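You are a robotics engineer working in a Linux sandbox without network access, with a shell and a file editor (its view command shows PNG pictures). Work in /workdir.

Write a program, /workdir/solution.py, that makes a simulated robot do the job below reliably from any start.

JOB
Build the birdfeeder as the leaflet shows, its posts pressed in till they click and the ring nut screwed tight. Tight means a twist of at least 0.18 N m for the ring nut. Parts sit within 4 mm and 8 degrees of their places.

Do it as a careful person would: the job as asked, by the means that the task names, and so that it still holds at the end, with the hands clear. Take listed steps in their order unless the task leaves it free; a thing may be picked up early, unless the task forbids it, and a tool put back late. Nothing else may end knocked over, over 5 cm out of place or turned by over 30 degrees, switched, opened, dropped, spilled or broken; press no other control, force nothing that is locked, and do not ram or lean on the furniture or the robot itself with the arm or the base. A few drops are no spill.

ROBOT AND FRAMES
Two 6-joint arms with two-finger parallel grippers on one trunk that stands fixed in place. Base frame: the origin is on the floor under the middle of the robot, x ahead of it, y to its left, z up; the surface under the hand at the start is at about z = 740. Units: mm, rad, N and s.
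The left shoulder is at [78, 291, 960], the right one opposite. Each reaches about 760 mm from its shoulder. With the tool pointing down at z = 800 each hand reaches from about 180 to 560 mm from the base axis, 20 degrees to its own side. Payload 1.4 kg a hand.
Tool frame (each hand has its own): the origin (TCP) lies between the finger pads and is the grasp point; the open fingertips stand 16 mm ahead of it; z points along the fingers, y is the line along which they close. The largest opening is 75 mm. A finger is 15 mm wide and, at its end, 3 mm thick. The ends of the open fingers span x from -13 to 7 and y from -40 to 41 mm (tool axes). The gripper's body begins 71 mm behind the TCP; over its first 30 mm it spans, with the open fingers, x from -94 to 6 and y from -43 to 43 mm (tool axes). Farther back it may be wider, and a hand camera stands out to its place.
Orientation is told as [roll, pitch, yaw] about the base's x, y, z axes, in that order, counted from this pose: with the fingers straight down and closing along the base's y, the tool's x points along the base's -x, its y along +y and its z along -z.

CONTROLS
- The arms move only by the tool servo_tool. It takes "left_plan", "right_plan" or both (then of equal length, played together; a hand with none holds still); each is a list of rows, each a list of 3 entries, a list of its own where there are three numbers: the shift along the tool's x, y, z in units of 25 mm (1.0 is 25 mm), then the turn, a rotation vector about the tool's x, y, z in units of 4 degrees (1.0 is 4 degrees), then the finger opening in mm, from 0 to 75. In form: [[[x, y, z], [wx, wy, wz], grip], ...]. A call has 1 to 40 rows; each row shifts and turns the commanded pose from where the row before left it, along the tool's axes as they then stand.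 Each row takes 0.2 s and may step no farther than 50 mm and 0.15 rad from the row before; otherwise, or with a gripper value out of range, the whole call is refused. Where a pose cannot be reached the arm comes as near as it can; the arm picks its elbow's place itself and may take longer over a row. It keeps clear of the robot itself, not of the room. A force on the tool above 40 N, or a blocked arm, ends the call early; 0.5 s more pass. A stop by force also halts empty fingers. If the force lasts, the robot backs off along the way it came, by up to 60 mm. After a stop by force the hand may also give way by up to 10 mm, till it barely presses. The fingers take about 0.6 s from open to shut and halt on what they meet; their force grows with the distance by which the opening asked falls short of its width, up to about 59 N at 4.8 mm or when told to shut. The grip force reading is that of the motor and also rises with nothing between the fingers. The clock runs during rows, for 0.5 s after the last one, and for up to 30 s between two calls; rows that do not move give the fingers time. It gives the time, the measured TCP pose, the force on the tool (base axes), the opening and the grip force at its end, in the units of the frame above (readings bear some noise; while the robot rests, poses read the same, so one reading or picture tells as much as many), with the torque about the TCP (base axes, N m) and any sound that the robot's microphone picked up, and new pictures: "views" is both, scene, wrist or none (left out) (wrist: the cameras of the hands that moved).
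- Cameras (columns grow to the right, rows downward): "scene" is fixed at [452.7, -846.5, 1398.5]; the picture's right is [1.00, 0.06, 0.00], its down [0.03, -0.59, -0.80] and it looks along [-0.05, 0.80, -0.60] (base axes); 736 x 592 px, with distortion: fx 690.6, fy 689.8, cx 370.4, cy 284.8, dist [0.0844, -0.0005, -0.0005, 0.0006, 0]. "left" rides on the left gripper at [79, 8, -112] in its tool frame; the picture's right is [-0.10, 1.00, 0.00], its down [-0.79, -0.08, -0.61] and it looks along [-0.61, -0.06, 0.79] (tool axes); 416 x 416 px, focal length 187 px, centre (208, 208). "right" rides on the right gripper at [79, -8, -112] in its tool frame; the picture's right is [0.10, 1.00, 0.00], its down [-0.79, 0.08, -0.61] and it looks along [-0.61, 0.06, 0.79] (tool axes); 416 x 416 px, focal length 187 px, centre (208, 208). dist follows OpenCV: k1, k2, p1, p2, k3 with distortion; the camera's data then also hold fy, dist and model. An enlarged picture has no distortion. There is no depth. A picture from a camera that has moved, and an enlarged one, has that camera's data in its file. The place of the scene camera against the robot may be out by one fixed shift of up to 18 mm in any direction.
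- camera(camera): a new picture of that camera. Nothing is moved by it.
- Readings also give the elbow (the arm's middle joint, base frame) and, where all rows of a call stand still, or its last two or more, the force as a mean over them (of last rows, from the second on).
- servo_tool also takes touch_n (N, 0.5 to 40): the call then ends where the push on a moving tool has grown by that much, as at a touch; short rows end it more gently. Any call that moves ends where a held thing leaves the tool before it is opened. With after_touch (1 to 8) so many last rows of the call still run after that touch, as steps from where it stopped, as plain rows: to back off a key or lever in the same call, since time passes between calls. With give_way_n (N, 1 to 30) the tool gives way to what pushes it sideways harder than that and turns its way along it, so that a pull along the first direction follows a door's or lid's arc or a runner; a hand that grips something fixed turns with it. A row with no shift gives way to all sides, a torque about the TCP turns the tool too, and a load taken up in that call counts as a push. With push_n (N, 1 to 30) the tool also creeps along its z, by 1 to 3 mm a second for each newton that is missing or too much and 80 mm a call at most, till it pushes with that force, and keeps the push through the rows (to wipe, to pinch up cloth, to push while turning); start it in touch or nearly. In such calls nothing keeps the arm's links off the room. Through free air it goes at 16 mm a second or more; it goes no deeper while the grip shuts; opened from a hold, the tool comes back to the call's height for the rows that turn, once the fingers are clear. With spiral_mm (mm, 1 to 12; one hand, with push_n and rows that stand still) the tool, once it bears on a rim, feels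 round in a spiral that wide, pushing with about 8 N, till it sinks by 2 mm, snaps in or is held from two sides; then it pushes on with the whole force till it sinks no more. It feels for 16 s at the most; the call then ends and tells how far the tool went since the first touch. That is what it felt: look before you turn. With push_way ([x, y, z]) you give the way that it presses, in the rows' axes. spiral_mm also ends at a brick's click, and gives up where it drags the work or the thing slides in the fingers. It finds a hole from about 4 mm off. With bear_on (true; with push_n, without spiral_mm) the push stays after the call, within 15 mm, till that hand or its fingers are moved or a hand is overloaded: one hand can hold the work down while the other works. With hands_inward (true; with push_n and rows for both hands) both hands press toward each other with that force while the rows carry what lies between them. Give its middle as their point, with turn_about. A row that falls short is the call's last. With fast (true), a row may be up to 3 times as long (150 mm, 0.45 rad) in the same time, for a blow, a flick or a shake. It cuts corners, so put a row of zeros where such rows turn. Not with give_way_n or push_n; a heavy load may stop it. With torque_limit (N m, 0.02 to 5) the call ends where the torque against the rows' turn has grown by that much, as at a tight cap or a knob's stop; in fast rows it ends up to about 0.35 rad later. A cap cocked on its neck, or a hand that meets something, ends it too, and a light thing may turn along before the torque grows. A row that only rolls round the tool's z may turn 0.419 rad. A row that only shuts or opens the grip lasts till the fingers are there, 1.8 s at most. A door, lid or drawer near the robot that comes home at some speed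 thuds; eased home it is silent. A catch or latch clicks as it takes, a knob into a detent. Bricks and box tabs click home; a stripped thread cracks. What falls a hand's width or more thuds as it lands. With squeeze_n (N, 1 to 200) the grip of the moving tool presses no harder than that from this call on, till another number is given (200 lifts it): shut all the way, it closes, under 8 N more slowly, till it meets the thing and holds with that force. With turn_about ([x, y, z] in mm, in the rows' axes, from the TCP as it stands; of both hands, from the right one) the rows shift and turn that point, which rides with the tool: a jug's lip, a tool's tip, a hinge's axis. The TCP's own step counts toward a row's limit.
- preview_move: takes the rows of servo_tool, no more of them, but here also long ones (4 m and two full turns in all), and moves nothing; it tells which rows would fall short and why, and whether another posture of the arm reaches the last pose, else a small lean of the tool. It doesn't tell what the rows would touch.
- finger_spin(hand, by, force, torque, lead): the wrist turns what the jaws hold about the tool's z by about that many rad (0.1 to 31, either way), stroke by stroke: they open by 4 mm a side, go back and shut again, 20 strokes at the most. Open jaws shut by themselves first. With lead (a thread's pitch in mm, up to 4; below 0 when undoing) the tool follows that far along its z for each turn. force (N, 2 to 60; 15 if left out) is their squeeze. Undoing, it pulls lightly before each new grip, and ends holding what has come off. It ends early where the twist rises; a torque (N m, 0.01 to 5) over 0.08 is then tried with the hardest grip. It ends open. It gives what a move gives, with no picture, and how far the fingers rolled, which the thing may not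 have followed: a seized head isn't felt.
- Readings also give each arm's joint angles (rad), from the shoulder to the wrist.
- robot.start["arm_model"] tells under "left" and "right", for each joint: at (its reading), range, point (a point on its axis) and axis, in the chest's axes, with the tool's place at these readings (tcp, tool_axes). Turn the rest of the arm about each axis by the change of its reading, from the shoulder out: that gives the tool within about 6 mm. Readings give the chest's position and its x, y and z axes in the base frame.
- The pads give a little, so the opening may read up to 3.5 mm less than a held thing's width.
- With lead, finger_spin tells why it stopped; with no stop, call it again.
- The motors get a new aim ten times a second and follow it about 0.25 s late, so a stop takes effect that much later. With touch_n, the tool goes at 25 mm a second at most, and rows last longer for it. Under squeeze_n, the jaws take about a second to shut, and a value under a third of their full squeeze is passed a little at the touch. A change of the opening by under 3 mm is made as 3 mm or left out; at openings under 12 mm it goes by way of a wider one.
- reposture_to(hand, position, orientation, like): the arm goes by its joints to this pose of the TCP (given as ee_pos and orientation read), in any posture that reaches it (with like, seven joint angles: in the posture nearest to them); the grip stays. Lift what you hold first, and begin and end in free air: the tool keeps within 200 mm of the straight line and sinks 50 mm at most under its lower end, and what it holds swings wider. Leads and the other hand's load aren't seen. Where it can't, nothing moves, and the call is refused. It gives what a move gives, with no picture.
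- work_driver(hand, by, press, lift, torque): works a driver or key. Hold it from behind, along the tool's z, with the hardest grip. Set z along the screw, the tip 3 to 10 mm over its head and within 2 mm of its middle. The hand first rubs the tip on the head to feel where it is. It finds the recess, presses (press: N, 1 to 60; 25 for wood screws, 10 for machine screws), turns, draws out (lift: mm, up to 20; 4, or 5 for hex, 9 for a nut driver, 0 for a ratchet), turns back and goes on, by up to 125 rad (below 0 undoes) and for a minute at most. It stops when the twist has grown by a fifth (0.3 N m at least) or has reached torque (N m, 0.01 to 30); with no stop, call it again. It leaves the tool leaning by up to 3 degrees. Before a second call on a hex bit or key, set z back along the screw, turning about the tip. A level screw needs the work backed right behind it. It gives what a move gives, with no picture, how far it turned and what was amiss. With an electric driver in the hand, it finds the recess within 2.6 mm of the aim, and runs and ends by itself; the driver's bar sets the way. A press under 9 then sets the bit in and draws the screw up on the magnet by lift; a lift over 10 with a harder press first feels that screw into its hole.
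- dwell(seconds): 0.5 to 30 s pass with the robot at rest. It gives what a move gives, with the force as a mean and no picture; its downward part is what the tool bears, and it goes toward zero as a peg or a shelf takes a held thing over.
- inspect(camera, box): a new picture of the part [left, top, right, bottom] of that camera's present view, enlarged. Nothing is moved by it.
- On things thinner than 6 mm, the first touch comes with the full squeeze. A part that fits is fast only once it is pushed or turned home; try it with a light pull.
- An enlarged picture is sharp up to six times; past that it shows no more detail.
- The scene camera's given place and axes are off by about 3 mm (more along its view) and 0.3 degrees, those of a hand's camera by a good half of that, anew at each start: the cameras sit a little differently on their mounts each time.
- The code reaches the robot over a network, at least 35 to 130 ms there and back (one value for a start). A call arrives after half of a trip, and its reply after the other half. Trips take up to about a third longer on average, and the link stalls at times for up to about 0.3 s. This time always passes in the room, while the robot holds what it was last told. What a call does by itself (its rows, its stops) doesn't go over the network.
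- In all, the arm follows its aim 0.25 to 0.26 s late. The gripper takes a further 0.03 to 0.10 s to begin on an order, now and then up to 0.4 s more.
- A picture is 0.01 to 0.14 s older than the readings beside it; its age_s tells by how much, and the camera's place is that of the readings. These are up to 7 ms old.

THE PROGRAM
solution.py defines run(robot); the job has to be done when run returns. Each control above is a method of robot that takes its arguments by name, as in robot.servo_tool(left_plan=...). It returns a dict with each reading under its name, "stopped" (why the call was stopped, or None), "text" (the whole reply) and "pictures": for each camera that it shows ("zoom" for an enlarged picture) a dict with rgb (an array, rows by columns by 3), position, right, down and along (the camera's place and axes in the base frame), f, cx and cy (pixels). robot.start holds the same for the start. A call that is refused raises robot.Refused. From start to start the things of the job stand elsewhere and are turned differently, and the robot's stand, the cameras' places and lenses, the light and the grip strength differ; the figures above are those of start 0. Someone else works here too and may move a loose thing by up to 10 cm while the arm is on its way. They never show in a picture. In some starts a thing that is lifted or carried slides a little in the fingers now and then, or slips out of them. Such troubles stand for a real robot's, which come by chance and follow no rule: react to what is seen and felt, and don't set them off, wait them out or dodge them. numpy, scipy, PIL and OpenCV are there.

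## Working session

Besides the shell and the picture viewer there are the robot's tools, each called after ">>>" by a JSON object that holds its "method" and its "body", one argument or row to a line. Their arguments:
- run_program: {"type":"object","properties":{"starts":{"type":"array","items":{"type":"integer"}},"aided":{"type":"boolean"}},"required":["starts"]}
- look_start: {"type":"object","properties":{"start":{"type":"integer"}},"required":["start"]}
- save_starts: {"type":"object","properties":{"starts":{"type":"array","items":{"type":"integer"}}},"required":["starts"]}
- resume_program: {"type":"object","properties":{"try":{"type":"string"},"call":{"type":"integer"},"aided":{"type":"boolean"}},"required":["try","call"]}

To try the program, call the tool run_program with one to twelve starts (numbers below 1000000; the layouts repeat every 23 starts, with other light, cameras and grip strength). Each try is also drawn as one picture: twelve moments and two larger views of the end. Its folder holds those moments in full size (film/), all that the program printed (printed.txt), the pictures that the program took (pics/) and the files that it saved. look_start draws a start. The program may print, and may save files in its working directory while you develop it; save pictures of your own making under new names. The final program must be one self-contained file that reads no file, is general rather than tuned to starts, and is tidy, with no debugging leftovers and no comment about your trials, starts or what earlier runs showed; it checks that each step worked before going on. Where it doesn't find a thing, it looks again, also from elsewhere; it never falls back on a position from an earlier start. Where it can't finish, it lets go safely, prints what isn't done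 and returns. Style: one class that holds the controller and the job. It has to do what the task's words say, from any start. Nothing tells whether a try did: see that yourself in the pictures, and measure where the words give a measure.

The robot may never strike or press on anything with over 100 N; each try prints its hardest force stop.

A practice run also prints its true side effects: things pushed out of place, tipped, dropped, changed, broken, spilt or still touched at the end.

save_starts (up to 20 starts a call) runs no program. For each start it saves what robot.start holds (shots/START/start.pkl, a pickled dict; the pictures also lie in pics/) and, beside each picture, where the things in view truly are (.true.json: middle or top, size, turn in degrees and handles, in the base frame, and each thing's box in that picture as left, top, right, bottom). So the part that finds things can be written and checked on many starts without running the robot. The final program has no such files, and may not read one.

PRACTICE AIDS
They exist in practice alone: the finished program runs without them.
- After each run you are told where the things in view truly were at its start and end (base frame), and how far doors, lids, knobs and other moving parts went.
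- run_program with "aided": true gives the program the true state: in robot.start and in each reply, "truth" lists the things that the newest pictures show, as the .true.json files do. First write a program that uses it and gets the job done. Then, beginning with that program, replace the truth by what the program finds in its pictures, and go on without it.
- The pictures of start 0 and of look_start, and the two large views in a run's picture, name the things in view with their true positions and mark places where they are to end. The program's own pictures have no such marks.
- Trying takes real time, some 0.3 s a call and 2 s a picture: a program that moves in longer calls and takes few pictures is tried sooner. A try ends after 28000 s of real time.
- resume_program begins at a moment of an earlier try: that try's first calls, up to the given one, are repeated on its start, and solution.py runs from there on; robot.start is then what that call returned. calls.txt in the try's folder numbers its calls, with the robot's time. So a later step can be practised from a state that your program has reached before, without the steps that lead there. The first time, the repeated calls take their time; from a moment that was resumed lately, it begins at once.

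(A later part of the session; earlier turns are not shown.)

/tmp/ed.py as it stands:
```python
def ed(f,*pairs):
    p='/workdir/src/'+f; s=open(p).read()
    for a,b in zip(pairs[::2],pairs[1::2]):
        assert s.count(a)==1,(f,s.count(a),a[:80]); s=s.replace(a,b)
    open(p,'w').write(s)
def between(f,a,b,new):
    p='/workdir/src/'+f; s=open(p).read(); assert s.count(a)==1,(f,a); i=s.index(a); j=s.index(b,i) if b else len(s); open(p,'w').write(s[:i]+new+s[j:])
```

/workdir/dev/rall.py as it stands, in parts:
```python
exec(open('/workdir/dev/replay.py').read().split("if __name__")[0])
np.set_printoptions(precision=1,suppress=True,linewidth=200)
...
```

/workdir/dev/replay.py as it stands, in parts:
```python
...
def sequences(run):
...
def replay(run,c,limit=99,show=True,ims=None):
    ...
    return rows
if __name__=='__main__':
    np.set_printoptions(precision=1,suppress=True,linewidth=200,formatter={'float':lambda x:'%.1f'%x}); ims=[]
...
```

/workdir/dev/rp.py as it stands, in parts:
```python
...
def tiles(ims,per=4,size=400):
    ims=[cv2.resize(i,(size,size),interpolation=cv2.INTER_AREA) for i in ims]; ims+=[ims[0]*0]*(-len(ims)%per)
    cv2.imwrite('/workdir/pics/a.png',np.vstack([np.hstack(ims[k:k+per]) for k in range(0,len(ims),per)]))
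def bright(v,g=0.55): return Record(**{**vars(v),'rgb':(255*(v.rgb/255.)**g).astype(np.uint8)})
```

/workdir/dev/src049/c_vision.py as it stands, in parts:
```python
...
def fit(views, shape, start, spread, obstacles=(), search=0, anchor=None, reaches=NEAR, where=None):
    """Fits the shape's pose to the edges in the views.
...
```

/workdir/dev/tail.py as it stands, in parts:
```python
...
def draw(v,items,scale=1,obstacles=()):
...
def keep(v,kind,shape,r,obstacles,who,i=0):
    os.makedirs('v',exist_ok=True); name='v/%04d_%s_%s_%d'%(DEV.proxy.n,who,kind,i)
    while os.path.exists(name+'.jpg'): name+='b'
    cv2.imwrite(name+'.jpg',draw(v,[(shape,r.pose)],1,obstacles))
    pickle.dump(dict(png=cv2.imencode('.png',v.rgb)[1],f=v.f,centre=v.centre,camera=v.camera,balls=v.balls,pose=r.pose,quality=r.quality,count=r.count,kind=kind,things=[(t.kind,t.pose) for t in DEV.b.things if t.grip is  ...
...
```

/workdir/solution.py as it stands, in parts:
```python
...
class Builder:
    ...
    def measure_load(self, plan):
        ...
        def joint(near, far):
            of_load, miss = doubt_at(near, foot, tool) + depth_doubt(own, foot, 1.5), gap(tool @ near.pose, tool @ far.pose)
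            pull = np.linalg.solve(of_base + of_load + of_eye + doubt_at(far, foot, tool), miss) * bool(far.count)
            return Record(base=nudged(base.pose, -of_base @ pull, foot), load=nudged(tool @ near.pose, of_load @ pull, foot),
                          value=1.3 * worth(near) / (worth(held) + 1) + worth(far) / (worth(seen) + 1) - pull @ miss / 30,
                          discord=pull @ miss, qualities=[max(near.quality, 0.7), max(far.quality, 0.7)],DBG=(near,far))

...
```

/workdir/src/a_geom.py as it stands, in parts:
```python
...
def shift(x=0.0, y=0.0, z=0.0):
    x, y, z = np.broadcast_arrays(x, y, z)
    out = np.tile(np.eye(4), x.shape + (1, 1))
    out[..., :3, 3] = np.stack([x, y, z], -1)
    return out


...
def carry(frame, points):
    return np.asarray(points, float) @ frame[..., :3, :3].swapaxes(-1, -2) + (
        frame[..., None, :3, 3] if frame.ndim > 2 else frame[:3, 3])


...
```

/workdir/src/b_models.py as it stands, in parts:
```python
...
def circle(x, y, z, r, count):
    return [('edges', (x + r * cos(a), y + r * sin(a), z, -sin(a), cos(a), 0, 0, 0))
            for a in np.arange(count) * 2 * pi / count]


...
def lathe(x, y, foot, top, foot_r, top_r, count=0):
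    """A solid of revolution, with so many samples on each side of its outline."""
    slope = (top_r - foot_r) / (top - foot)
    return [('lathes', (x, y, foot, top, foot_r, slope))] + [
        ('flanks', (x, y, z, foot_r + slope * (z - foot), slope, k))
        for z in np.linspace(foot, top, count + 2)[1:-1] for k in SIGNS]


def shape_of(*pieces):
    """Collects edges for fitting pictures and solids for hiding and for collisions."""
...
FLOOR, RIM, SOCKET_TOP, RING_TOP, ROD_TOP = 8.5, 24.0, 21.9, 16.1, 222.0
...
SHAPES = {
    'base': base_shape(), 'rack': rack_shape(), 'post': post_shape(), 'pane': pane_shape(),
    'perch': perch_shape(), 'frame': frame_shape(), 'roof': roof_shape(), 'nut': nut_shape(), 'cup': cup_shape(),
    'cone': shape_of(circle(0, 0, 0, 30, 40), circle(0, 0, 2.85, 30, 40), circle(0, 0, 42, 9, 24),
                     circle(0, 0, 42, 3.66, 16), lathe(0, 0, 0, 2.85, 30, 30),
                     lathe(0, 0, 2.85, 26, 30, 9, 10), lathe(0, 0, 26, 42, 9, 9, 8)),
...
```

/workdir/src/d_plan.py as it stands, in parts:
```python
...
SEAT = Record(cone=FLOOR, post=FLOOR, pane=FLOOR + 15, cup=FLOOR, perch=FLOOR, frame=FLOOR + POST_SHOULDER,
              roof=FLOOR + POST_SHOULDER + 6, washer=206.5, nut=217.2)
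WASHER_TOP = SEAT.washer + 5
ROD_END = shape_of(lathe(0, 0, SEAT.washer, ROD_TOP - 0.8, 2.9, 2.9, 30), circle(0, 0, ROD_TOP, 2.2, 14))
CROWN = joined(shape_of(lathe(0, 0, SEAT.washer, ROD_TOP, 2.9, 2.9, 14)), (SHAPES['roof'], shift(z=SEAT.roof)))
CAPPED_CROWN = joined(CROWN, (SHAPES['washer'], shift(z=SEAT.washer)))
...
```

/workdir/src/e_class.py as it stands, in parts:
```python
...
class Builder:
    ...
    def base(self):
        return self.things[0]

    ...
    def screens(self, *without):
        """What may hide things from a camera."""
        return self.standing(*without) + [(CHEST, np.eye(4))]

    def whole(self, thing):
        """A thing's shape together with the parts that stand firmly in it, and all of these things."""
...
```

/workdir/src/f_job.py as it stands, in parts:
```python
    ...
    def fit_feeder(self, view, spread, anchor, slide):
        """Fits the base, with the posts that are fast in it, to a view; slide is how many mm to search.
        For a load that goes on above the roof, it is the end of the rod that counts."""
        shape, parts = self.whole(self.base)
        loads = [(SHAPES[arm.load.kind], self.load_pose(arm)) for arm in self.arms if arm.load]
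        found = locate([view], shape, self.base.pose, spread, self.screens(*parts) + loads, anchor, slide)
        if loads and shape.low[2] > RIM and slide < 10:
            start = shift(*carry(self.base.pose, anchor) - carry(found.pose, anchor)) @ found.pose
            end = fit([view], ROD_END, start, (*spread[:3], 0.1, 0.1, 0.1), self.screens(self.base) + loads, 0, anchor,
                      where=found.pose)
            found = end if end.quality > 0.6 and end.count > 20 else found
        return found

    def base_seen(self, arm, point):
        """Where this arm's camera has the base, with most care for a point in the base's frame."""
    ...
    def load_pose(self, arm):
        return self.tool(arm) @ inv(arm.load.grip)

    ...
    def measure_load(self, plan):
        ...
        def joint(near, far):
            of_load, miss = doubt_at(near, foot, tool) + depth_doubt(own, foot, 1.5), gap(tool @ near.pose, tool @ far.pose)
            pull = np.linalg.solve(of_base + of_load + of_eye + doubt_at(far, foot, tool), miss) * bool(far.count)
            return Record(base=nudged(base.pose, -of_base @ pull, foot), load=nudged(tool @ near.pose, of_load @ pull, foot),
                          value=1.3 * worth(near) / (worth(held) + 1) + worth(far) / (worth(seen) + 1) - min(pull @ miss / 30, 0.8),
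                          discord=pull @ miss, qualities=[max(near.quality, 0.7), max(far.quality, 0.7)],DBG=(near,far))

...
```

View /workdir/pics/a.png

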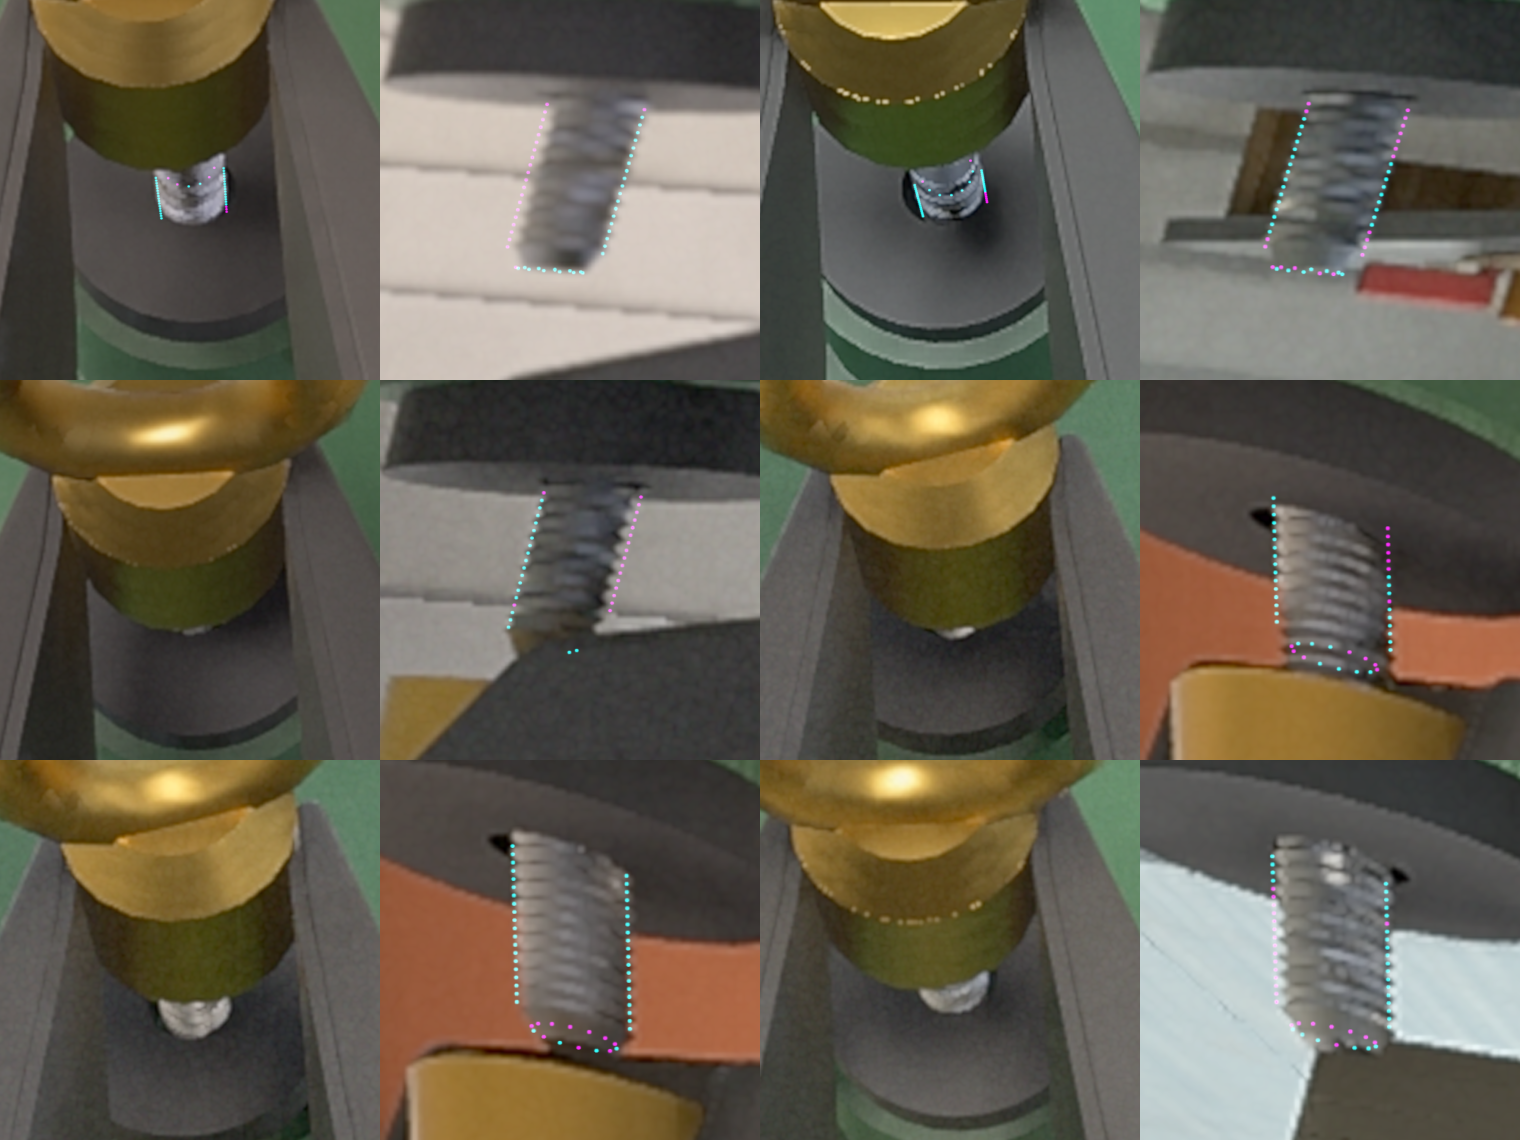

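```bash
cd /workdir && cat > /tmp/e4.py <<'E'
exec(open('/workdir/dev/ed.py').read())
ed('d_plan.py',"ROD_END = shape_of(lathe(0, 0, SEAT.washer, ROD_TOP - 0.8, 2.9, 2.9, 30), circle(0, 0, ROD_TOP, 2.2, 14))",
"ROD_END = shape_of(lathe(0, 0, SEAT.washer, ROD_TOP - 0.8, 2.72, 2.72, 30))",
"ROD_TOP, 2.9, 2.9, 14)), (SHAPES['roof']","ROD_TOP, 2.72, 2.72, 14), circle(0, 0, ROD_TOP, 2.2, 8)),\n               (SHAPES['roof']")
between('f_job.py',"            start = shift(*carry(self.base.pose, anchor) - carry(found.pose, anchor))","        return found\n\n    def base_seen",
"""            end = fit([view], ROD_END, found.pose, (0.4, 0.4, 0.1, 0.1, 0.1, 0.1), self.screens(self.base) + loads, 0, anchor)
            found.pose = end.pose if end.quality > 0.55 and end.count > 12 else found.pose
""")
E
python3 /tmp/e4.py && (timeout 280 python3 dev/replay.py 049 1:nut::5 7:nut 11:nut 3:nut > /tmp/o1.txt 2>&1 & timeout 280 python3 dev/replay.py 049 0:washer::4 5:washer::3 8:washer::4 9:washer::4 3:washer::4 > /tmp/o2.txt 2>&1; wait); cut -c3-170 /tmp/o1.txt /tmp/o2.txt
```

```text
tart1 nut 791 new [-1.2 -4.3 23.3] old [-0.0 -3.2 23.4] G [0.5 0.9 -0.1 4.4 0.9 -0.0] q 0.63/64 0.82/66|0.66/98 0.92/80 chi 22>22 #0 
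tart1 nut 794 new [-1.9 0.7 16.0] old [-0.8 1.3 16.0] G [1.3 1.0 -1.3 4.1 0.1 0.0] q 0.60/50 0.85/69|0.65/95 0.88/78 chi 9>9 #0 
tart1 nut 797 new [-0.7 -0.8 8.9] old [-2.1 -0.4 8.1] G [2.3 1.2 -2.9 3.9 0.3 -0.3] q 0.72/46 0.85/68|0.64/89 0.88/75 chi 2>2 #0 
tart1 nut 800 new [-0.4 -0.5 5.4] old [-0.5 -0.2 4.9] G [2.5 1.1 -3.2 3.4 0.2 -0.3] q 0.73/37 0.79/65|0.60/79 0.89/74 chi 2>2 #0 try [0.7 -1.3 2.4]
tart1 nut 804 new [0.3 -0.9 9.0] old [0.1 -1.2 7.8] G [2.3 1.0 -2.9 3.2 0.3 -0.2] q 0.74/49 0.79/64|0.60/90 0.87/74 chi 2>2 #0 
tart1 nut 873 new [-5.7 2.9 22.6] old [-5.4 3.4 21.8] G [-1.4 0.2 0.5 0.3 0.1 -0.0] q 0.78/69 0.81/59|0.79/122 0.94/84 chi 3>3 #0 
tart1 nut 876 new [-0.5 -1.3 11.6] old [-0.9 -0.8 11.2] G [-1.6 0.2 0.6 0.2 -0.1 -0.1] q 0.84/48 0.74/54|0.79/122 0.90/80 chi 2>2 #0 
tart1 nut 879 new [0.6 -0.3 8.3] old [0.2 0.2 7.6] G [-1.5 0.3 0.6 0.2 0.0 -0.3] q 0.88/49 0.78/58|0.73/111 0.91/82 chi 2>2 #0 try [2.5 -1.2 3.2]
tart1 nut 883 new [1.5 -0.4 12.8] old [1.0 0.0 12.4] G [-1.5 0.3 0.6 0.2 0.0 -0.1] q 0.90/60 0.78/57|0.76/117 0.92/83 chi 1>1 #0 
tart1 nut 886 new [1.6 -0.1 9.1] old [1.0 0.2 9.0] G [-1.4 0.2 0.6 0.6 0.3 -0.0] q 0.92/57 0.72/52|0.79/120 0.93/83 chi 1>1 #0 try [3.6 -0.8 3.9]
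tart7 nut 879 new [-4.3 2.4 25.7] old [-5.4 3.2 19.3] G [0.2 0.0 0.3 -2.3 0.8 0.8] q 0.80/105 0.80/63|0.79/105 0.73/55 chi 2>2 #0 
tart7 nut 882 new [-0.2 0.1 22.7] old [-0.3 0.7 20.8] G [0.3 -0.3 0.2 -3.3 1.1 1.5] q 0.75/75 0.77/61|0.78/101 0.82/61 chi 1>1 #0 
tart7 nut 885 new [1.8 -1.2 10.1] old [1.8 -0.8 8.4] G [0.4 -0.5 -0.1 -3.3 1.0 2.1] q 0.92/57 0.82/64|0.76/100 0.90/56 chi 1>1 #0 
tart7 nut 888 new [0.6 -1.7 7.2] old [0.6 -1.3 5.7] G [0.3 -0.6 0.0 -3.7 0.8 2.1] q 0.89/56 0.74/56|0.76/97 0.91/59 chi 1>1 #0 
tart7 nut 891 new [1.4 -1.3 8.6] old [1.6 -0.7 6.8] G [0.4 -0.7 -0.2 -3.2 0.9 2.5] q 0.92/57 0.72/54|0.74/96 0.91/59 chi 1>1 #0 
tart7 nut 894 new [0.2 -0.5 7.4] old [0.0 -0.1 5.7] G [0.4 -0.5 -0.2 -3.8 1.0 2.1] q 0.89/56 0.78/61|0.76/96 0.89/57 chi 1>1 #0 try [1.9 -0.7 0.9] IN
art11 nut 821 new [2.9 -0.6 23.5] old [3.0 -0.5 23.1] G [0.4 -0.4 -0.4 0.9 0.5 -1.3] q 0.90/75 0.78/59|0.82/108 0.80/49 chi 2>2 #0 
art11 nut 824 new [0.2 -0.9 10.6] old [0.1 -0.8 10.2] G [0.4 -0.2 -0.5 1.4 0.5 -1.5] q 0.97/65 0.72/54|0.76/97 0.87/54 chi 2>2 #0 
art11 nut 827 new [-0.2 0.5 7.7] old [-0.2 0.9 7.4] G [0.2 -0.1 -0.1 1.6 0.4 -1.7] q 0.92/61 0.77/57|0.89/106 0.86/55 chi 5>5 #0 
art11 nut 830 new [-1.0 -0.2 11.9] old [-1.3 0.1 11.8] G [0.7 -0.1 -0.8 1.2 0.6 -2.2] q 0.91/67 0.81/61|0.75/97 0.87/52 chi 2>2 #0 
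art11 nut 833 new [0.3 0.3 8.8] old [0.4 0.8 8.7] G [0.7 -0.0 -0.9 1.7 0.5 -1.9] q 0.94/59 0.76/56|0.85/102 0.93/55 chi 2>2 #0 try [-2.4 -0.0 0.3] IN
tart3 nut 1027 new [1.0 2.9 28.6] old [0.7 3.9 22.2] G [0.5 -0.8 -0.9 -0.9 0.3 0.2] q 0.79/92 0.84/67|0.76/99 0.74/46 chi 4>4 #0 
tart3 nut 1030 new [1.7 -0.6 21.1] old [1.2 -0.2 14.6] G [0.5 -0.6 -0.7 0.1 0.5 -0.1] q 0.79/77 0.85/68|0.73/94 0.74/48 chi 5>5 #0 
tart3 nut 1033 new [0.7 -1.3 15.0] old [0.3 -0.6 7.7] G [0.2 -0.8 -0.4 -0.5 0.6 0.6] q 0.74/63 0.81/66|0.74/95 0.72/49 chi 6>6 #0 try [0.7 -1.4 -1.4] IN
tart0 washer 800 new [7.6 10.9 25.9] old [7.8 11.6 24.4] G [-5.7 -0.8 8.9 -0.1 -0.6 -0.2] q 0.72/88 0.88/58|0.69/61 0.73/55 chi 65>65 #0 
tart0 washer 803 new [-3.6 -3.2 27.7] old [-3.9 -3.0 27.0] G [-2.3 -0.4 2.7 0.3 -0.9 0.7] q 0.64/68 0.82/56|0.63/55 0.53/31 chi 675>8 #9 
tart0 washer 806 new [-4.8 -8.1 27.0] old [-2.0 -3.2 21.5] G [1.0 -0.1 -3.8 -0.0 0.1 0.0] q 0.59/51 0.88/58|0.64/57 0.71/37 chi 13>9 #4 
tart0 washer 809 new [-1.5 -4.9 23.6] old [1.5 0.2 17.8] G [0.5 -0.0 -3.1 0.0 0.8 -0.0] q 0.75/67 0.87/58|0.63/57 0.81/39 chi 1>1 #0 
tart0 washer 848 new [0.2 0.3 34.8] old [0.4 0.0 34.3] G [-0.2 -0.2 -1.4 -0.0 0.3 0.0] q 0.55/70 0.82/55|0.91/86 0.89/39 chi 1>1 #0 
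tart0 washer 851 new [0.1 -0.2 22.6] old [5.9 0.4 21.1] G [-0.1 -0.2 -1.5 -0.1 0.2 0.0] q 0.63/61 0.82/56|0.93/93 0.76/35 chi 259>0 #7 
tart0 washer 854 new [-5.7 2.2 18.3] old [-9.4 1.0 1.2] G [-0.4 -0.2 -1.0 -0.1 0.2 0.0] q 0.70/51 0.81/55|0.91/94 0.74/32 chi 0>0 #0 
tart0 washer 857 new [1.1 0.3 32.3] old [-3.1 0.0 26.0] G [-0.2 -0.2 -1.4 -0.1 0.1 0.1] q 0.59/71 0.78/52|0.91/95 0.73/33 chi 0>0 #0 
tart5 washer 754 new [-4.4 -1.1 40.1] old [-13.4 -8.5 25.8] G [-0.1 0.4 -2.3 -0.1 0.0 0.0] q 0.66/84 0.88/59|0.82/73 0.75/30 chi 317>1 #6 
tart5 washer 757 new [9.5 9.3 36.0] old [-8.2 -6.9 25.9] G [-0.0 0.4 -2.3 -0.1 0.1 0.0] q 0.74/77 0.88/59|0.81/76 0.77/30 chi 1>1 #0 
tart5 washer 760 new [17.8 16.4 27.7] old [-3.3 -4.0 30.3] G [-0.1 0.4 -2.2 -0.3 -0.1 0.1] q 0.88/45 0.93/63|0.82/77 0.88/35 chi 2>2 #0 
tart5 washer 817 new [-23.6 -8.1 36.4] old [16.1 2.3 28.3] G [-0.0 0.4 -2.5 -0.2 0.4 0.0] q 0.76/54 0.85/57|0.71/64 0.84/32 chi 91>3 #6 
tart5 washer 820 new [-42.6 -8.5 28.2] old [-0.8 1.6 16.3] G [0.4 0.5 -3.5 -0.2 0.8 0.0] q 0.72/21 0.78/53|0.63/57 0.92/34 chi 3>3 #0 
tart5 washer 866 new [-2.2 -3.4 39.4] old [-7.9 -10.4 26.8] G [-1.4 0.5 -0.8 -0.2 0.3 0.0] q 0.67/80 0.80/55|0.67/60 0.83/34 chi 63>1 #6 
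tart5 washer 869 new [7.2 8.8 33.2] old [-2.9 -6.8 26.3] G [-1.2 0.4 -1.1 -0.4 0.3 0.1] q 0.74/53 0.91/63|0.69/60 0.98/41 chi 2>2 #0 
tart5 washer 872 new [11.0 14.8 26.6] old [0.5 -1.6 26.0] G [-1.3 0.5 -0.9 -0.0 0.1 -0.0] q 0.84/42 0.81/57|0.70/64 0.98/42 chi 2>2 #0 
tart8 washer 835 new [-5.6 -1.1 35.7] old [-0.9 6.7 25.2] G [2.8 0.1 -6.5 -0.6 0.3 0.9] q 0.72/91 0.88/60|0.67/60 0.70/53 chi 370>370 #0 
tart8 washer 838 new [-4.2 -7.1 32.1] old [0.3 2.6 24.6] G [2.8 0.1 -6.5 -0.6 0.3 0.9] the feeder is not where it had been 
tart8 washer 841 new [-5.0 -9.3 26.6] old [-2.6 -4.6 21.5] G [0.0 -0.2 -1.7 0.4 0.1 1.1] q 0.00/0 0.85/56|0.67/62 0.70/28 chi 6>6 #0 
tart8 washer 844 new [-2.1 -5.7 22.9] old [1.6 0.9 18.2] G [0.0 -0.2 -1.7 0.4 0.1 1.1] the feeder is not where it had been 
tart8 washer 881 new [-2.5 1.7 40.1] old [-2.3 2.1 39.9] G [4.5 -0.2 -2.2 0.1 -16.8 -0.6] q 0.74/93 0.90/62|0.83/72 0.89/41 chi 1>1 #0 
tart8 washer 885 new [-10.4 1.9 15.6] old [-10.4 2.0 15.4] G [5.5 -0.0 -3.9 0.2 -17.0 0.1] q 0.51/26 0.94/66|0.91/72 0.92/22 chi 7>7 #0 
tart8 washer 888 new [-23.1 9.5 1.4] old [-20.5 8.2 -1.4] G [9.3 -0.1 -1.6 0.3 -34.1 -0.0] q 0.70/51 0.94/67|0.82/75 0.88/23 chi 456>5 #6 
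tart8 washer 911 new [-15.4 -4.9 35.5] old [-15.4 -5.2 35.2] G [9.4 -0.1 -1.7 0.2 -34.3 0.2] q 0.70/40 0.97/69|0.60/61 0.89/57 chi 25>7 #3 
tart8 washer 914 new [-4.1 -2.8 25.2] old [-4.0 -2.6 24.6] G [9.7 -0.1 -2.2 0.2 -34.4 -0.0] q 0.85/34 0.94/67|0.59/58 0.95/59 chi 0>0 #0 
tart8 washer 917 new [1.0 0.2 17.8] old [1.0 0.6 16.6] G [9.7 -0.1 -2.1 0.2 -34.4 -0.0] q 0.91/40 0.97/69|0.67/64 0.95/58 chi 1>1 #0 
tart8 washer 920 new [1.2 0.1 16.5] old [1.2 0.4 15.7] G [9.6 -0.2 -1.9 0.1 -34.4 -0.0] q 0.91/40 0.97/69|0.67/62 0.97/60 chi 0>0 #0 
tart9 washer 1007 new [4.8 -3.3 37.8] old [5.2 -3.4 37.2] G [-3.1 0.0 -1.8 -0.1 -0.1 0.0] q 0.74/92 0.89/55|0.66/63 0.84/43 chi 1>1 #0 
tart9 washer 1010 new [-0.0 0.8 21.4] old [-0.3 0.0 21.3] G [-3.3 0.1 -1.5 -0.1 -0.2 0.0] q 0.80/77 0.90/56|0.63/62 0.96/50 chi 3>3 #0 
tart9 washer 1013 new [0.5 2.2 18.0] old [0.7 2.0 17.6] G [-3.0 0.1 -1.9 -0.1 -0.2 0.0] q 0.80/66 0.95/59|0.66/59 0.91/48 chi 1>1 #0 
tart9 washer 1016 new [-1.0 1.0 19.3] old [-0.8 0.8 18.8] G [-3.1 0.1 -1.7 -0.1 -0.2 0.0] q 0.85/77 0.84/52|0.59/58 0.87/47 chi 1>1 #0 
tart3 washer 974 new [-1.0 0.2 42.4] old [-2.5 0.6 28.4] G [-0.0 -0.5 -4.1 0.2 0.3 -0.0] q 0.75/98 0.82/56|0.66/60 0.79/31 chi 451>2 #7 
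tart3 washer 978 new [0.1 -1.4 33.9] old [-3.8 1.2 23.0] G [0.1 -0.5 -4.3 0.2 0.3 -0.0] q 0.65/77 0.89/63|0.63/57 0.71/25 chi 2>2 #0 
tart3 washer 981 new [3.4 -1.8 28.2] old [2.7 -2.4 23.8] G [-0.2 -0.6 -3.8 -0.1 0.6 0.1] q 0.65/71 0.89/63|0.65/59 0.85/33 chi 4>4 #0 
tart3 washer 984 new [1.4 0.6 23.1] old [-1.8 2.6 18.4] G [-0.7 -0.7 -3.1 -0.0 0.7 0.1] q 0.63/62 0.97/66|0.60/55 0.89/34 chi 4>4 #0 
```

```bash
cd /workdir && python3 - <<'E'
exec(open('/workdir/dev/ed.py').read())
ed('f_job.py',"- min(pull @ miss / 30, 0.8),","- pull @ miss / 30,")
E
(timeout 570 python3 dev/replay.py 049 0:washer::3 1:washer::3 2:washer::3 3:washer::3 4:washer::3 5:washer::2 1:nut::3 > /tmp/o1.txt 2>&1 & timeout 570 python3 dev/replay.py 049 7:washer::3 8:washer::3 10:washer::3 11:washer::3 0:nut::3 2:nut::3 4:nut::3 8:nut::3 9:nut::3 10:nut::3 > /tmp/o2.txt 2>&1; wait); cat /tmp/o1.txt /tmp/o2.txt | sed 's/old \[[^]]*\]//; s/^_*start//; s/washer/w/' | cut -c1-130
```

```text
0 w 800 new [0.6 1.0 36.2]  G [0.2 -0.2 -2.1 -0.2 -0.5 0.1] q 0.72/88 0.88/58|0.69/61 0.63/24 chi 65>8 #6 
0 w 803 new [-7.6 -9.4 34.2]  G [0.1 -0.1 -2.2 0.1 0.6 -0.0] q 0.75/76 0.94/63|0.63/55 0.83/34 chi 1>1 #0 
0 w 806 new [-4.7 -8.0 27.2]  G [0.2 -0.1 -2.5 0.1 0.6 -0.0] q 0.76/66 0.88/59|0.64/57 0.90/38 chi 1>1 #0 
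0 w 848 new [0.2 0.3 34.8]  G [-0.2 -0.2 -1.4 -0.0 0.3 0.0] q 0.55/70 0.82/55|0.91/86 0.89/39 chi 1>1 #0 
0 w 851 new [0.1 -0.2 22.6]  G [-0.1 -0.2 -1.5 -0.1 0.2 0.0] q 0.63/61 0.82/56|0.93/93 0.76/35 chi 259>0 #7 
0 w 854 new [-5.7 2.2 18.3]  G [-0.4 -0.2 -1.0 -0.1 0.2 0.0] q 0.70/51 0.81/55|0.91/94 0.74/32 chi 0>0 #0 
1 w 724 new [1.0 -0.8 36.8]  G [-0.2 0.2 -0.9 -0.2 0.1 0.1] q 0.70/86 0.93/66|0.69/59 0.95/41 chi 2>2 #0 
1 w 727 new [3.3 0.4 23.9]  G [-0.2 0.2 -0.8 -0.1 0.2 0.0] q 0.65/76 0.92/65|0.62/55 0.85/47 chi 0>0 #0 
1 w 730 new [-0.7 0.7 15.6]  G [-0.2 0.2 -0.8 -0.0 0.2 -0.0] q 0.73/66 0.90/65|0.70/58 0.75/39 chi 2307>0 #7 
2 w 1075 new [-1.1 -3.2 36.9]  G [-0.1 -0.4 -0.7 0.2 0.6 -0.0] q 0.76/90 0.74/48|0.59/51 0.70/33 chi 20>0 #7 
2 w 1078 new [-1.1 -7.7 32.0]  G [0.4 -0.5 -1.5 0.0 0.4 0.0] q 0.73/83 0.82/53|0.57/52 0.85/39 chi 3>3 #0 
2 w 1081 new [0.4 3.1 16.8]  G [0.8 -0.4 -2.3 0.1 0.8 0.0] q 0.86/48 0.75/49|0.61/52 0.91/49 chi 2>2 #0 
3 w 974 new [-1.0 0.2 42.4]  G [-0.0 -0.5 -4.1 0.2 0.3 -0.0] q 0.75/98 0.82/56|0.66/60 0.79/31 chi 451>2 #7 
3 w 978 new [0.1 -1.4 33.9]  G [0.1 -0.5 -4.3 0.2 0.3 -0.0] q 0.65/77 0.89/63|0.63/57 0.71/25 chi 2>2 #0 
3 w 981 new [3.4 -1.8 28.2]  G [-0.2 -0.6 -3.8 -0.1 0.6 0.1] q 0.65/71 0.89/63|0.65/59 0.85/33 chi 4>4 #0 
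4 w 845 new [1.8 0.8 39.0]  G [-0.6 0.1 -2.5 -0.2 -0.1 0.1] q 0.73/94 0.84/58|0.65/57 0.87/39 chi 38>2 #6 
4 w 848 new [-2.9 -7.0 38.3]  G [-0.4 0.1 -2.8 -0.1 0.1 0.1] q 0.71/83 0.88/61|0.61/56 0.81/35 chi 4>4 #0 
4 w 851 new [-8.1 -15.4 29.8]  G [-0.4 0.1 -2.8 -0.1 -0.0 0.0] q 0.65/45 0.94/65|0.59/54 0.77/33 chi 3>3 #0 
5 w 754 new [-4.4 -1.1 40.1]  G [-0.1 0.4 -2.3 -0.1 0.0 0.0] q 0.66/84 0.88/59|0.82/73 0.75/30 chi 317>1 #6 
5 w 757 new [9.5 9.3 36.0]  G [-0.0 0.4 -2.3 -0.1 0.1 0.0] q 0.74/77 0.88/59|0.81/76 0.77/30 chi 1>1 #0 
5 w 817 new [-23.6 -8.1 36.4]  G [-0.0 0.4 -2.5 -0.2 0.4 0.0] q 0.76/54 0.85/57|0.71/64 0.84/32 chi 91>3 #6 
5 w 820 new [-42.6 -8.5 28.2]  G [0.4 0.5 -3.5 -0.2 0.8 0.0] q 0.72/21 0.78/53|0.63/57 0.92/34 chi 3>3 #0 
5 w 866 new [-2.2 -3.4 39.4]  G [-1.4 0.5 -0.8 -0.2 0.3 0.0] q 0.67/80 0.80/55|0.67/60 0.83/34 chi 63>1 #6 
5 w 869 new [7.2 8.8 33.2]  G [-1.2 0.4 -1.1 -0.4 0.3 0.1] q 0.74/53 0.91/63|0.69/60 0.98/41 chi 2>2 #0 
1 nut 791 new [-1.2 -4.3 23.3]  G [0.5 0.9 -0.1 4.4 0.9 -0.0] q 0.63/64 0.82/66|0.66/98 0.92/80 chi 22>22 #0 
1 nut 794 new [-1.9 0.7 16.0]  G [1.3 1.0 -1.3 4.1 0.1 0.0] q 0.60/50 0.85/69|0.65/95 0.88/78 chi 9>9 #0 
1 nut 797 new [-0.7 -0.8 8.9]  G [2.3 1.2 -2.9 3.9 0.3 -0.3] q 0.72/46 0.85/68|0.64/89 0.88/75 chi 2>2 #0 
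1 nut 873 new [-5.7 2.9 22.6]  G [-1.4 0.2 0.5 0.3 0.1 -0.0] q 0.78/69 0.81/59|0.79/122 0.94/84 chi 3>3 #0 
1 nut 876 new [-0.5 -1.3 11.6]  G [-1.6 0.2 0.6 0.2 -0.1 -0.1] q 0.84/48 0.74/54|0.79/122 0.90/80 chi 2>2 #0 
1 nut 879 new [0.6 -0.3 8.3]  G [-1.5 0.3 0.6 0.2 0.0 -0.3] q 0.88/49 0.78/58|0.73/111 0.91/82 chi 2>2 #0 try [2.5 -1.2 3.2]
7 w 826 new [-2.1 0.4 36.6]  G [1.6 0.4 -3.5 -0.1 0.2 0.0] q 0.73/82 0.90/60|0.56/56 0.84/49 chi 2>2 #0 
7 w 829 new [-1.4 0.9 23.8]  G [1.7 0.4 -3.6 -0.1 0.3 0.0] q 0.79/65 0.90/60|0.55/55 0.93/52 chi 3>3 #0 
7 w 832 new [-1.0 -0.3 18.0]  G [1.9 0.5 -4.0 -0.2 0.3 0.0] q 0.77/51 0.88/59|0.61/55 0.89/48 chi 3>3 #0 
8 w 835 new [-4.1 0.3 37.5]  G [-0.5 -0.3 -0.7 -0.1 -0.3 0.1] q 0.72/91 0.88/60|0.67/60 0.52/24 chi 370>5 #7 
8 w 838 new [-4.2 -6.0 33.3]  G [-0.1 -0.2 -1.5 0.2 0.3 -0.1] q 0.69/79 0.87/59|0.72/66 0.74/34 chi 1>1 #0 
8 w 841 new [-4.9 -9.6 27.1]  G [0.0 -0.2 -1.7 0.1 0.3 -0.1] q 0.75/63 0.87/59|0.72/66 0.70/32 chi 1>1 #0 
8 w 881 new [-2.5 1.7 40.1]  G [4.5 -0.2 -2.2 0.1 -16.8 -0.6] q 0.74/93 0.90/62|0.83/72 0.89/41 chi 1>1 #0 
8 w 885 new [-10.4 1.9 15.6]  G [5.5 -0.0 -3.9 0.2 -17.0 0.1] q 0.51/26 0.94/66|0.91/72 0.92/22 chi 7>7 #0 
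8 w 888 new [-23.1 9.5 1.4]  G [9.3 -0.1 -1.6 0.3 -34.1 -0.0] q 0.70/51 0.94/67|0.82/75 0.88/23 chi 456>5 #6 
8 w 911 new [-15.4 -4.9 35.5]  G [9.4 -0.1 -1.7 0.2 -34.3 0.2] q 0.70/40 0.97/69|0.60/61 0.89/57 chi 25>7 #3 
8 w 914 new [-4.1 -2.8 25.2]  G [9.7 -0.1 -2.2 0.2 -34.4 -0.0] q 0.85/34 0.94/67|0.59/58 0.95/59 chi 0>0 #0 
8 w 917 new [1.0 0.2 17.8]  G [9.7 -0.1 -2.1 0.2 -34.4 -0.0] q 0.91/40 0.97/69|0.67/64 0.95/58 chi 1>1 #0 
10 w 752 new [0.9 -1.4 34.7]  G [-0.8 -0.2 -4.2 0.2 0.4 -0.0] q 0.61/67 0.72/49|0.59/64 0.91/41 chi 1>1 #0 
10 w 755 new [-0.7 0.2 24.8]  G [-0.9 -0.3 -3.9 0.2 0.4 -0.0] q 0.69/59 0.75/51|0.63/68 0.86/42 chi 0>0 #0 
10 w 758 new [0.7 -0.1 18.6]  G [-0.8 -0.2 -4.1 0.2 0.4 -0.0] q 0.79/54 0.75/51|0.64/65 0.78/42 chi 1>1 #0 try [0.1 0.3 8.9] IN
11 w 769 new [2.6 -0.3 37.3]  G [-0.8 -0.6 -1.4 0.2 -0.0 0.0] q 0.00/0 0.90/56|0.71/75 0.94/60 chi 0>0 #0 
11 w 772 new [-0.5 0.2 22.1]  G [-0.7 -0.5 -1.4 0.2 -0.1 0.1] q 0.00/0 0.95/59|0.83/88 0.97/67 chi 0>0 #0 
11 w 775 new [0.2 0.8 19.1]  G [-0.7 -0.5 -1.5 0.3 -0.3 0.1] q 0.00/0 0.94/58|0.84/86 1.00/66 chi 0>0 #0 try [-2.7 0.6 8.2] IN
0 nut 920 new [-4.4 3.2 24.9]  G [0.3 -0.2 -1.7 -0.2 0.9 0.2] q 0.80/53 0.84/61|0.81/116 0.88/76 chi 2>2 #0 
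0 nut 923 new [1.0 0.7 15.8]  G [0.4 -0.2 -2.0 -0.7 0.8 0.3] q 0.84/48 0.78/57|0.81/116 0.89/81 chi 1>1 #0 
0 nut 926 new [-0.2 -1.1 6.7]  G [0.4 -0.2 -1.9 -0.9 0.9 0.4] q 0.87/47 0.81/60|0.78/105 0.91/83 chi 1>1 #0 
2 nut 1111 new [0.1 -1.1 27.5]  G [1.0 -0.7 -2.0 -2.2 1.5 -0.1] q 0.71/79 0.85/66|0.67/99 0.85/45 chi 3>3 #0 
2 nut 1114 new [0.3 -0.7 16.3]  G [1.3 -0.7 -2.5 -1.7 2.1 0.4] q 0.79/73 0.84/70|0.69/95 0.88/49 chi 2>2 #0 
2 nut 1117 new [0.1 0.1 9.1]  G [1.2 -0.7 -2.3 -1.5 2.1 0.1] q 0.88/60 0.84/70|0.79/76 0.91/50 chi 2>2 #0 try [1.5 1.2 -0.4] IN
4 nut 905 new [-4.5 -2.5 25.2]  G [2.5 0.1 -0.1 0.0 1.2 0.9] q 0.91/96 0.82/64|0.71/95 0.88/57 chi 1>1 #0 
4 nut 908 new [0.0 -0.6 14.1]  G [2.7 0.0 -0.4 -0.1 1.3 0.8] q 1.00/70 0.81/64|0.77/99 0.94/59 chi 3>3 #0 
4 nut 911 new [0.4 -0.2 8.2]  G [2.9 0.1 -0.7 -0.4 1.3 0.8] q 1.00/62 0.85/68|0.82/97 0.92/54 chi 3>3 #0 try [-1.1 2.7 0.8] IN
8 nut 966 new [-9.6 -4.6 23.7]  G [-0.0 0.0 -0.3 -0.8 0.1 0.5] q 0.72/129 0.88/56|0.60/94 0.93/67 chi 1>1 #0 
8 nut 969 new [-0.8 -2.1 14.6]  G [-0.1 -0.0 -0.2 -0.8 0.2 0.5] q 0.69/119 0.84/54|0.65/99 0.91/67 chi 1>1 #0 
8 nut 972 new [-0.2 -0.5 5.3]  G [0.0 -0.2 -0.3 -1.3 -0.1 0.1] q 0.68/107 0.88/56|0.66/96 0.91/68 chi 2>2 #0 
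9 nut 1065 new [5.1 1.1 21.8]  G [1.5 0.2 -3.2 0.2 0.2 -0.0] q 0.90/81 0.79/60|0.70/89 0.84/49 chi 3>3 #0 
9 nut 1068 new [0.1 -0.8 15.9]  G [1.8 0.2 -3.7 0.4 0.4 -0.2] q 0.88/67 0.82/62|0.67/84 0.90/44 chi 2>2 #0 
9 nut 1071 new [-1.7 0.6 4.5]  G [1.5 0.2 -3.3 0.7 0.6 -0.4] q 0.94/59 0.88/67|0.75/75 0.80/49 chi 2>2 #0 
10 nut 817 new [0.2 -3.2 22.5]  G [1.1 -0.3 1.0 0.0 0.7 1.3] q 0.77/54 0.82/64|0.85/127 0.80/71 chi 3>3 #0 
10 nut 820 new [0.4 -0.4 16.4]  G [1.1 -0.4 1.0 -0.5 0.8 1.3] q 0.74/46 0.86/67|0.83/121 0.83/76 chi 2>2 #0 
10 nut 823 new [0.4 0.9 9.4]  G [1.2 -0.5 0.9 -0.5 0.8 1.6] q 0.88/51 0.85/66|0.77/112 0.83/77 chi 2>2 #0 try [0.8 1.8 0.7] IN
```

```bash
cd /workdir && cat > /tmp/w9.py <<'E'
exec(open('/workdir/dev/replay.py').read().split("if __name__")[0])
ims=[]
for a in sys.argv[1:]:
    s,kind,lim=a.split(':'); run='049_start'+s; c=[c for c in sequences(run) if c['kind']==kind][0]
    _r=at; keep=[]
    def at(*a): keep.append(_r(*a)); return keep[-1]
    replay(run,c,int(lim),show=False); at=_r; b=keep[0]
    o,best,base,placing,own,side=b.DBG; W,parts=b.whole(b.base); obs=b.screens(*parts)+[(SHAPES[kind],b.load_pose(b.task.arm))]
    for v,T in ((own,base.pose),(side,base.pose)):
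        ims.append(cv2.dilate(draw(bright(v,.8),[(W,T)],2,obs),np.ones((2,2),np.uint8)))
tiles(ims,4,420)
E
timeout 400 python3 /tmp/w9.py 7:washer:1 11:washer:1 2:washer:2 10:washer:1
```

```text
(no output)
```

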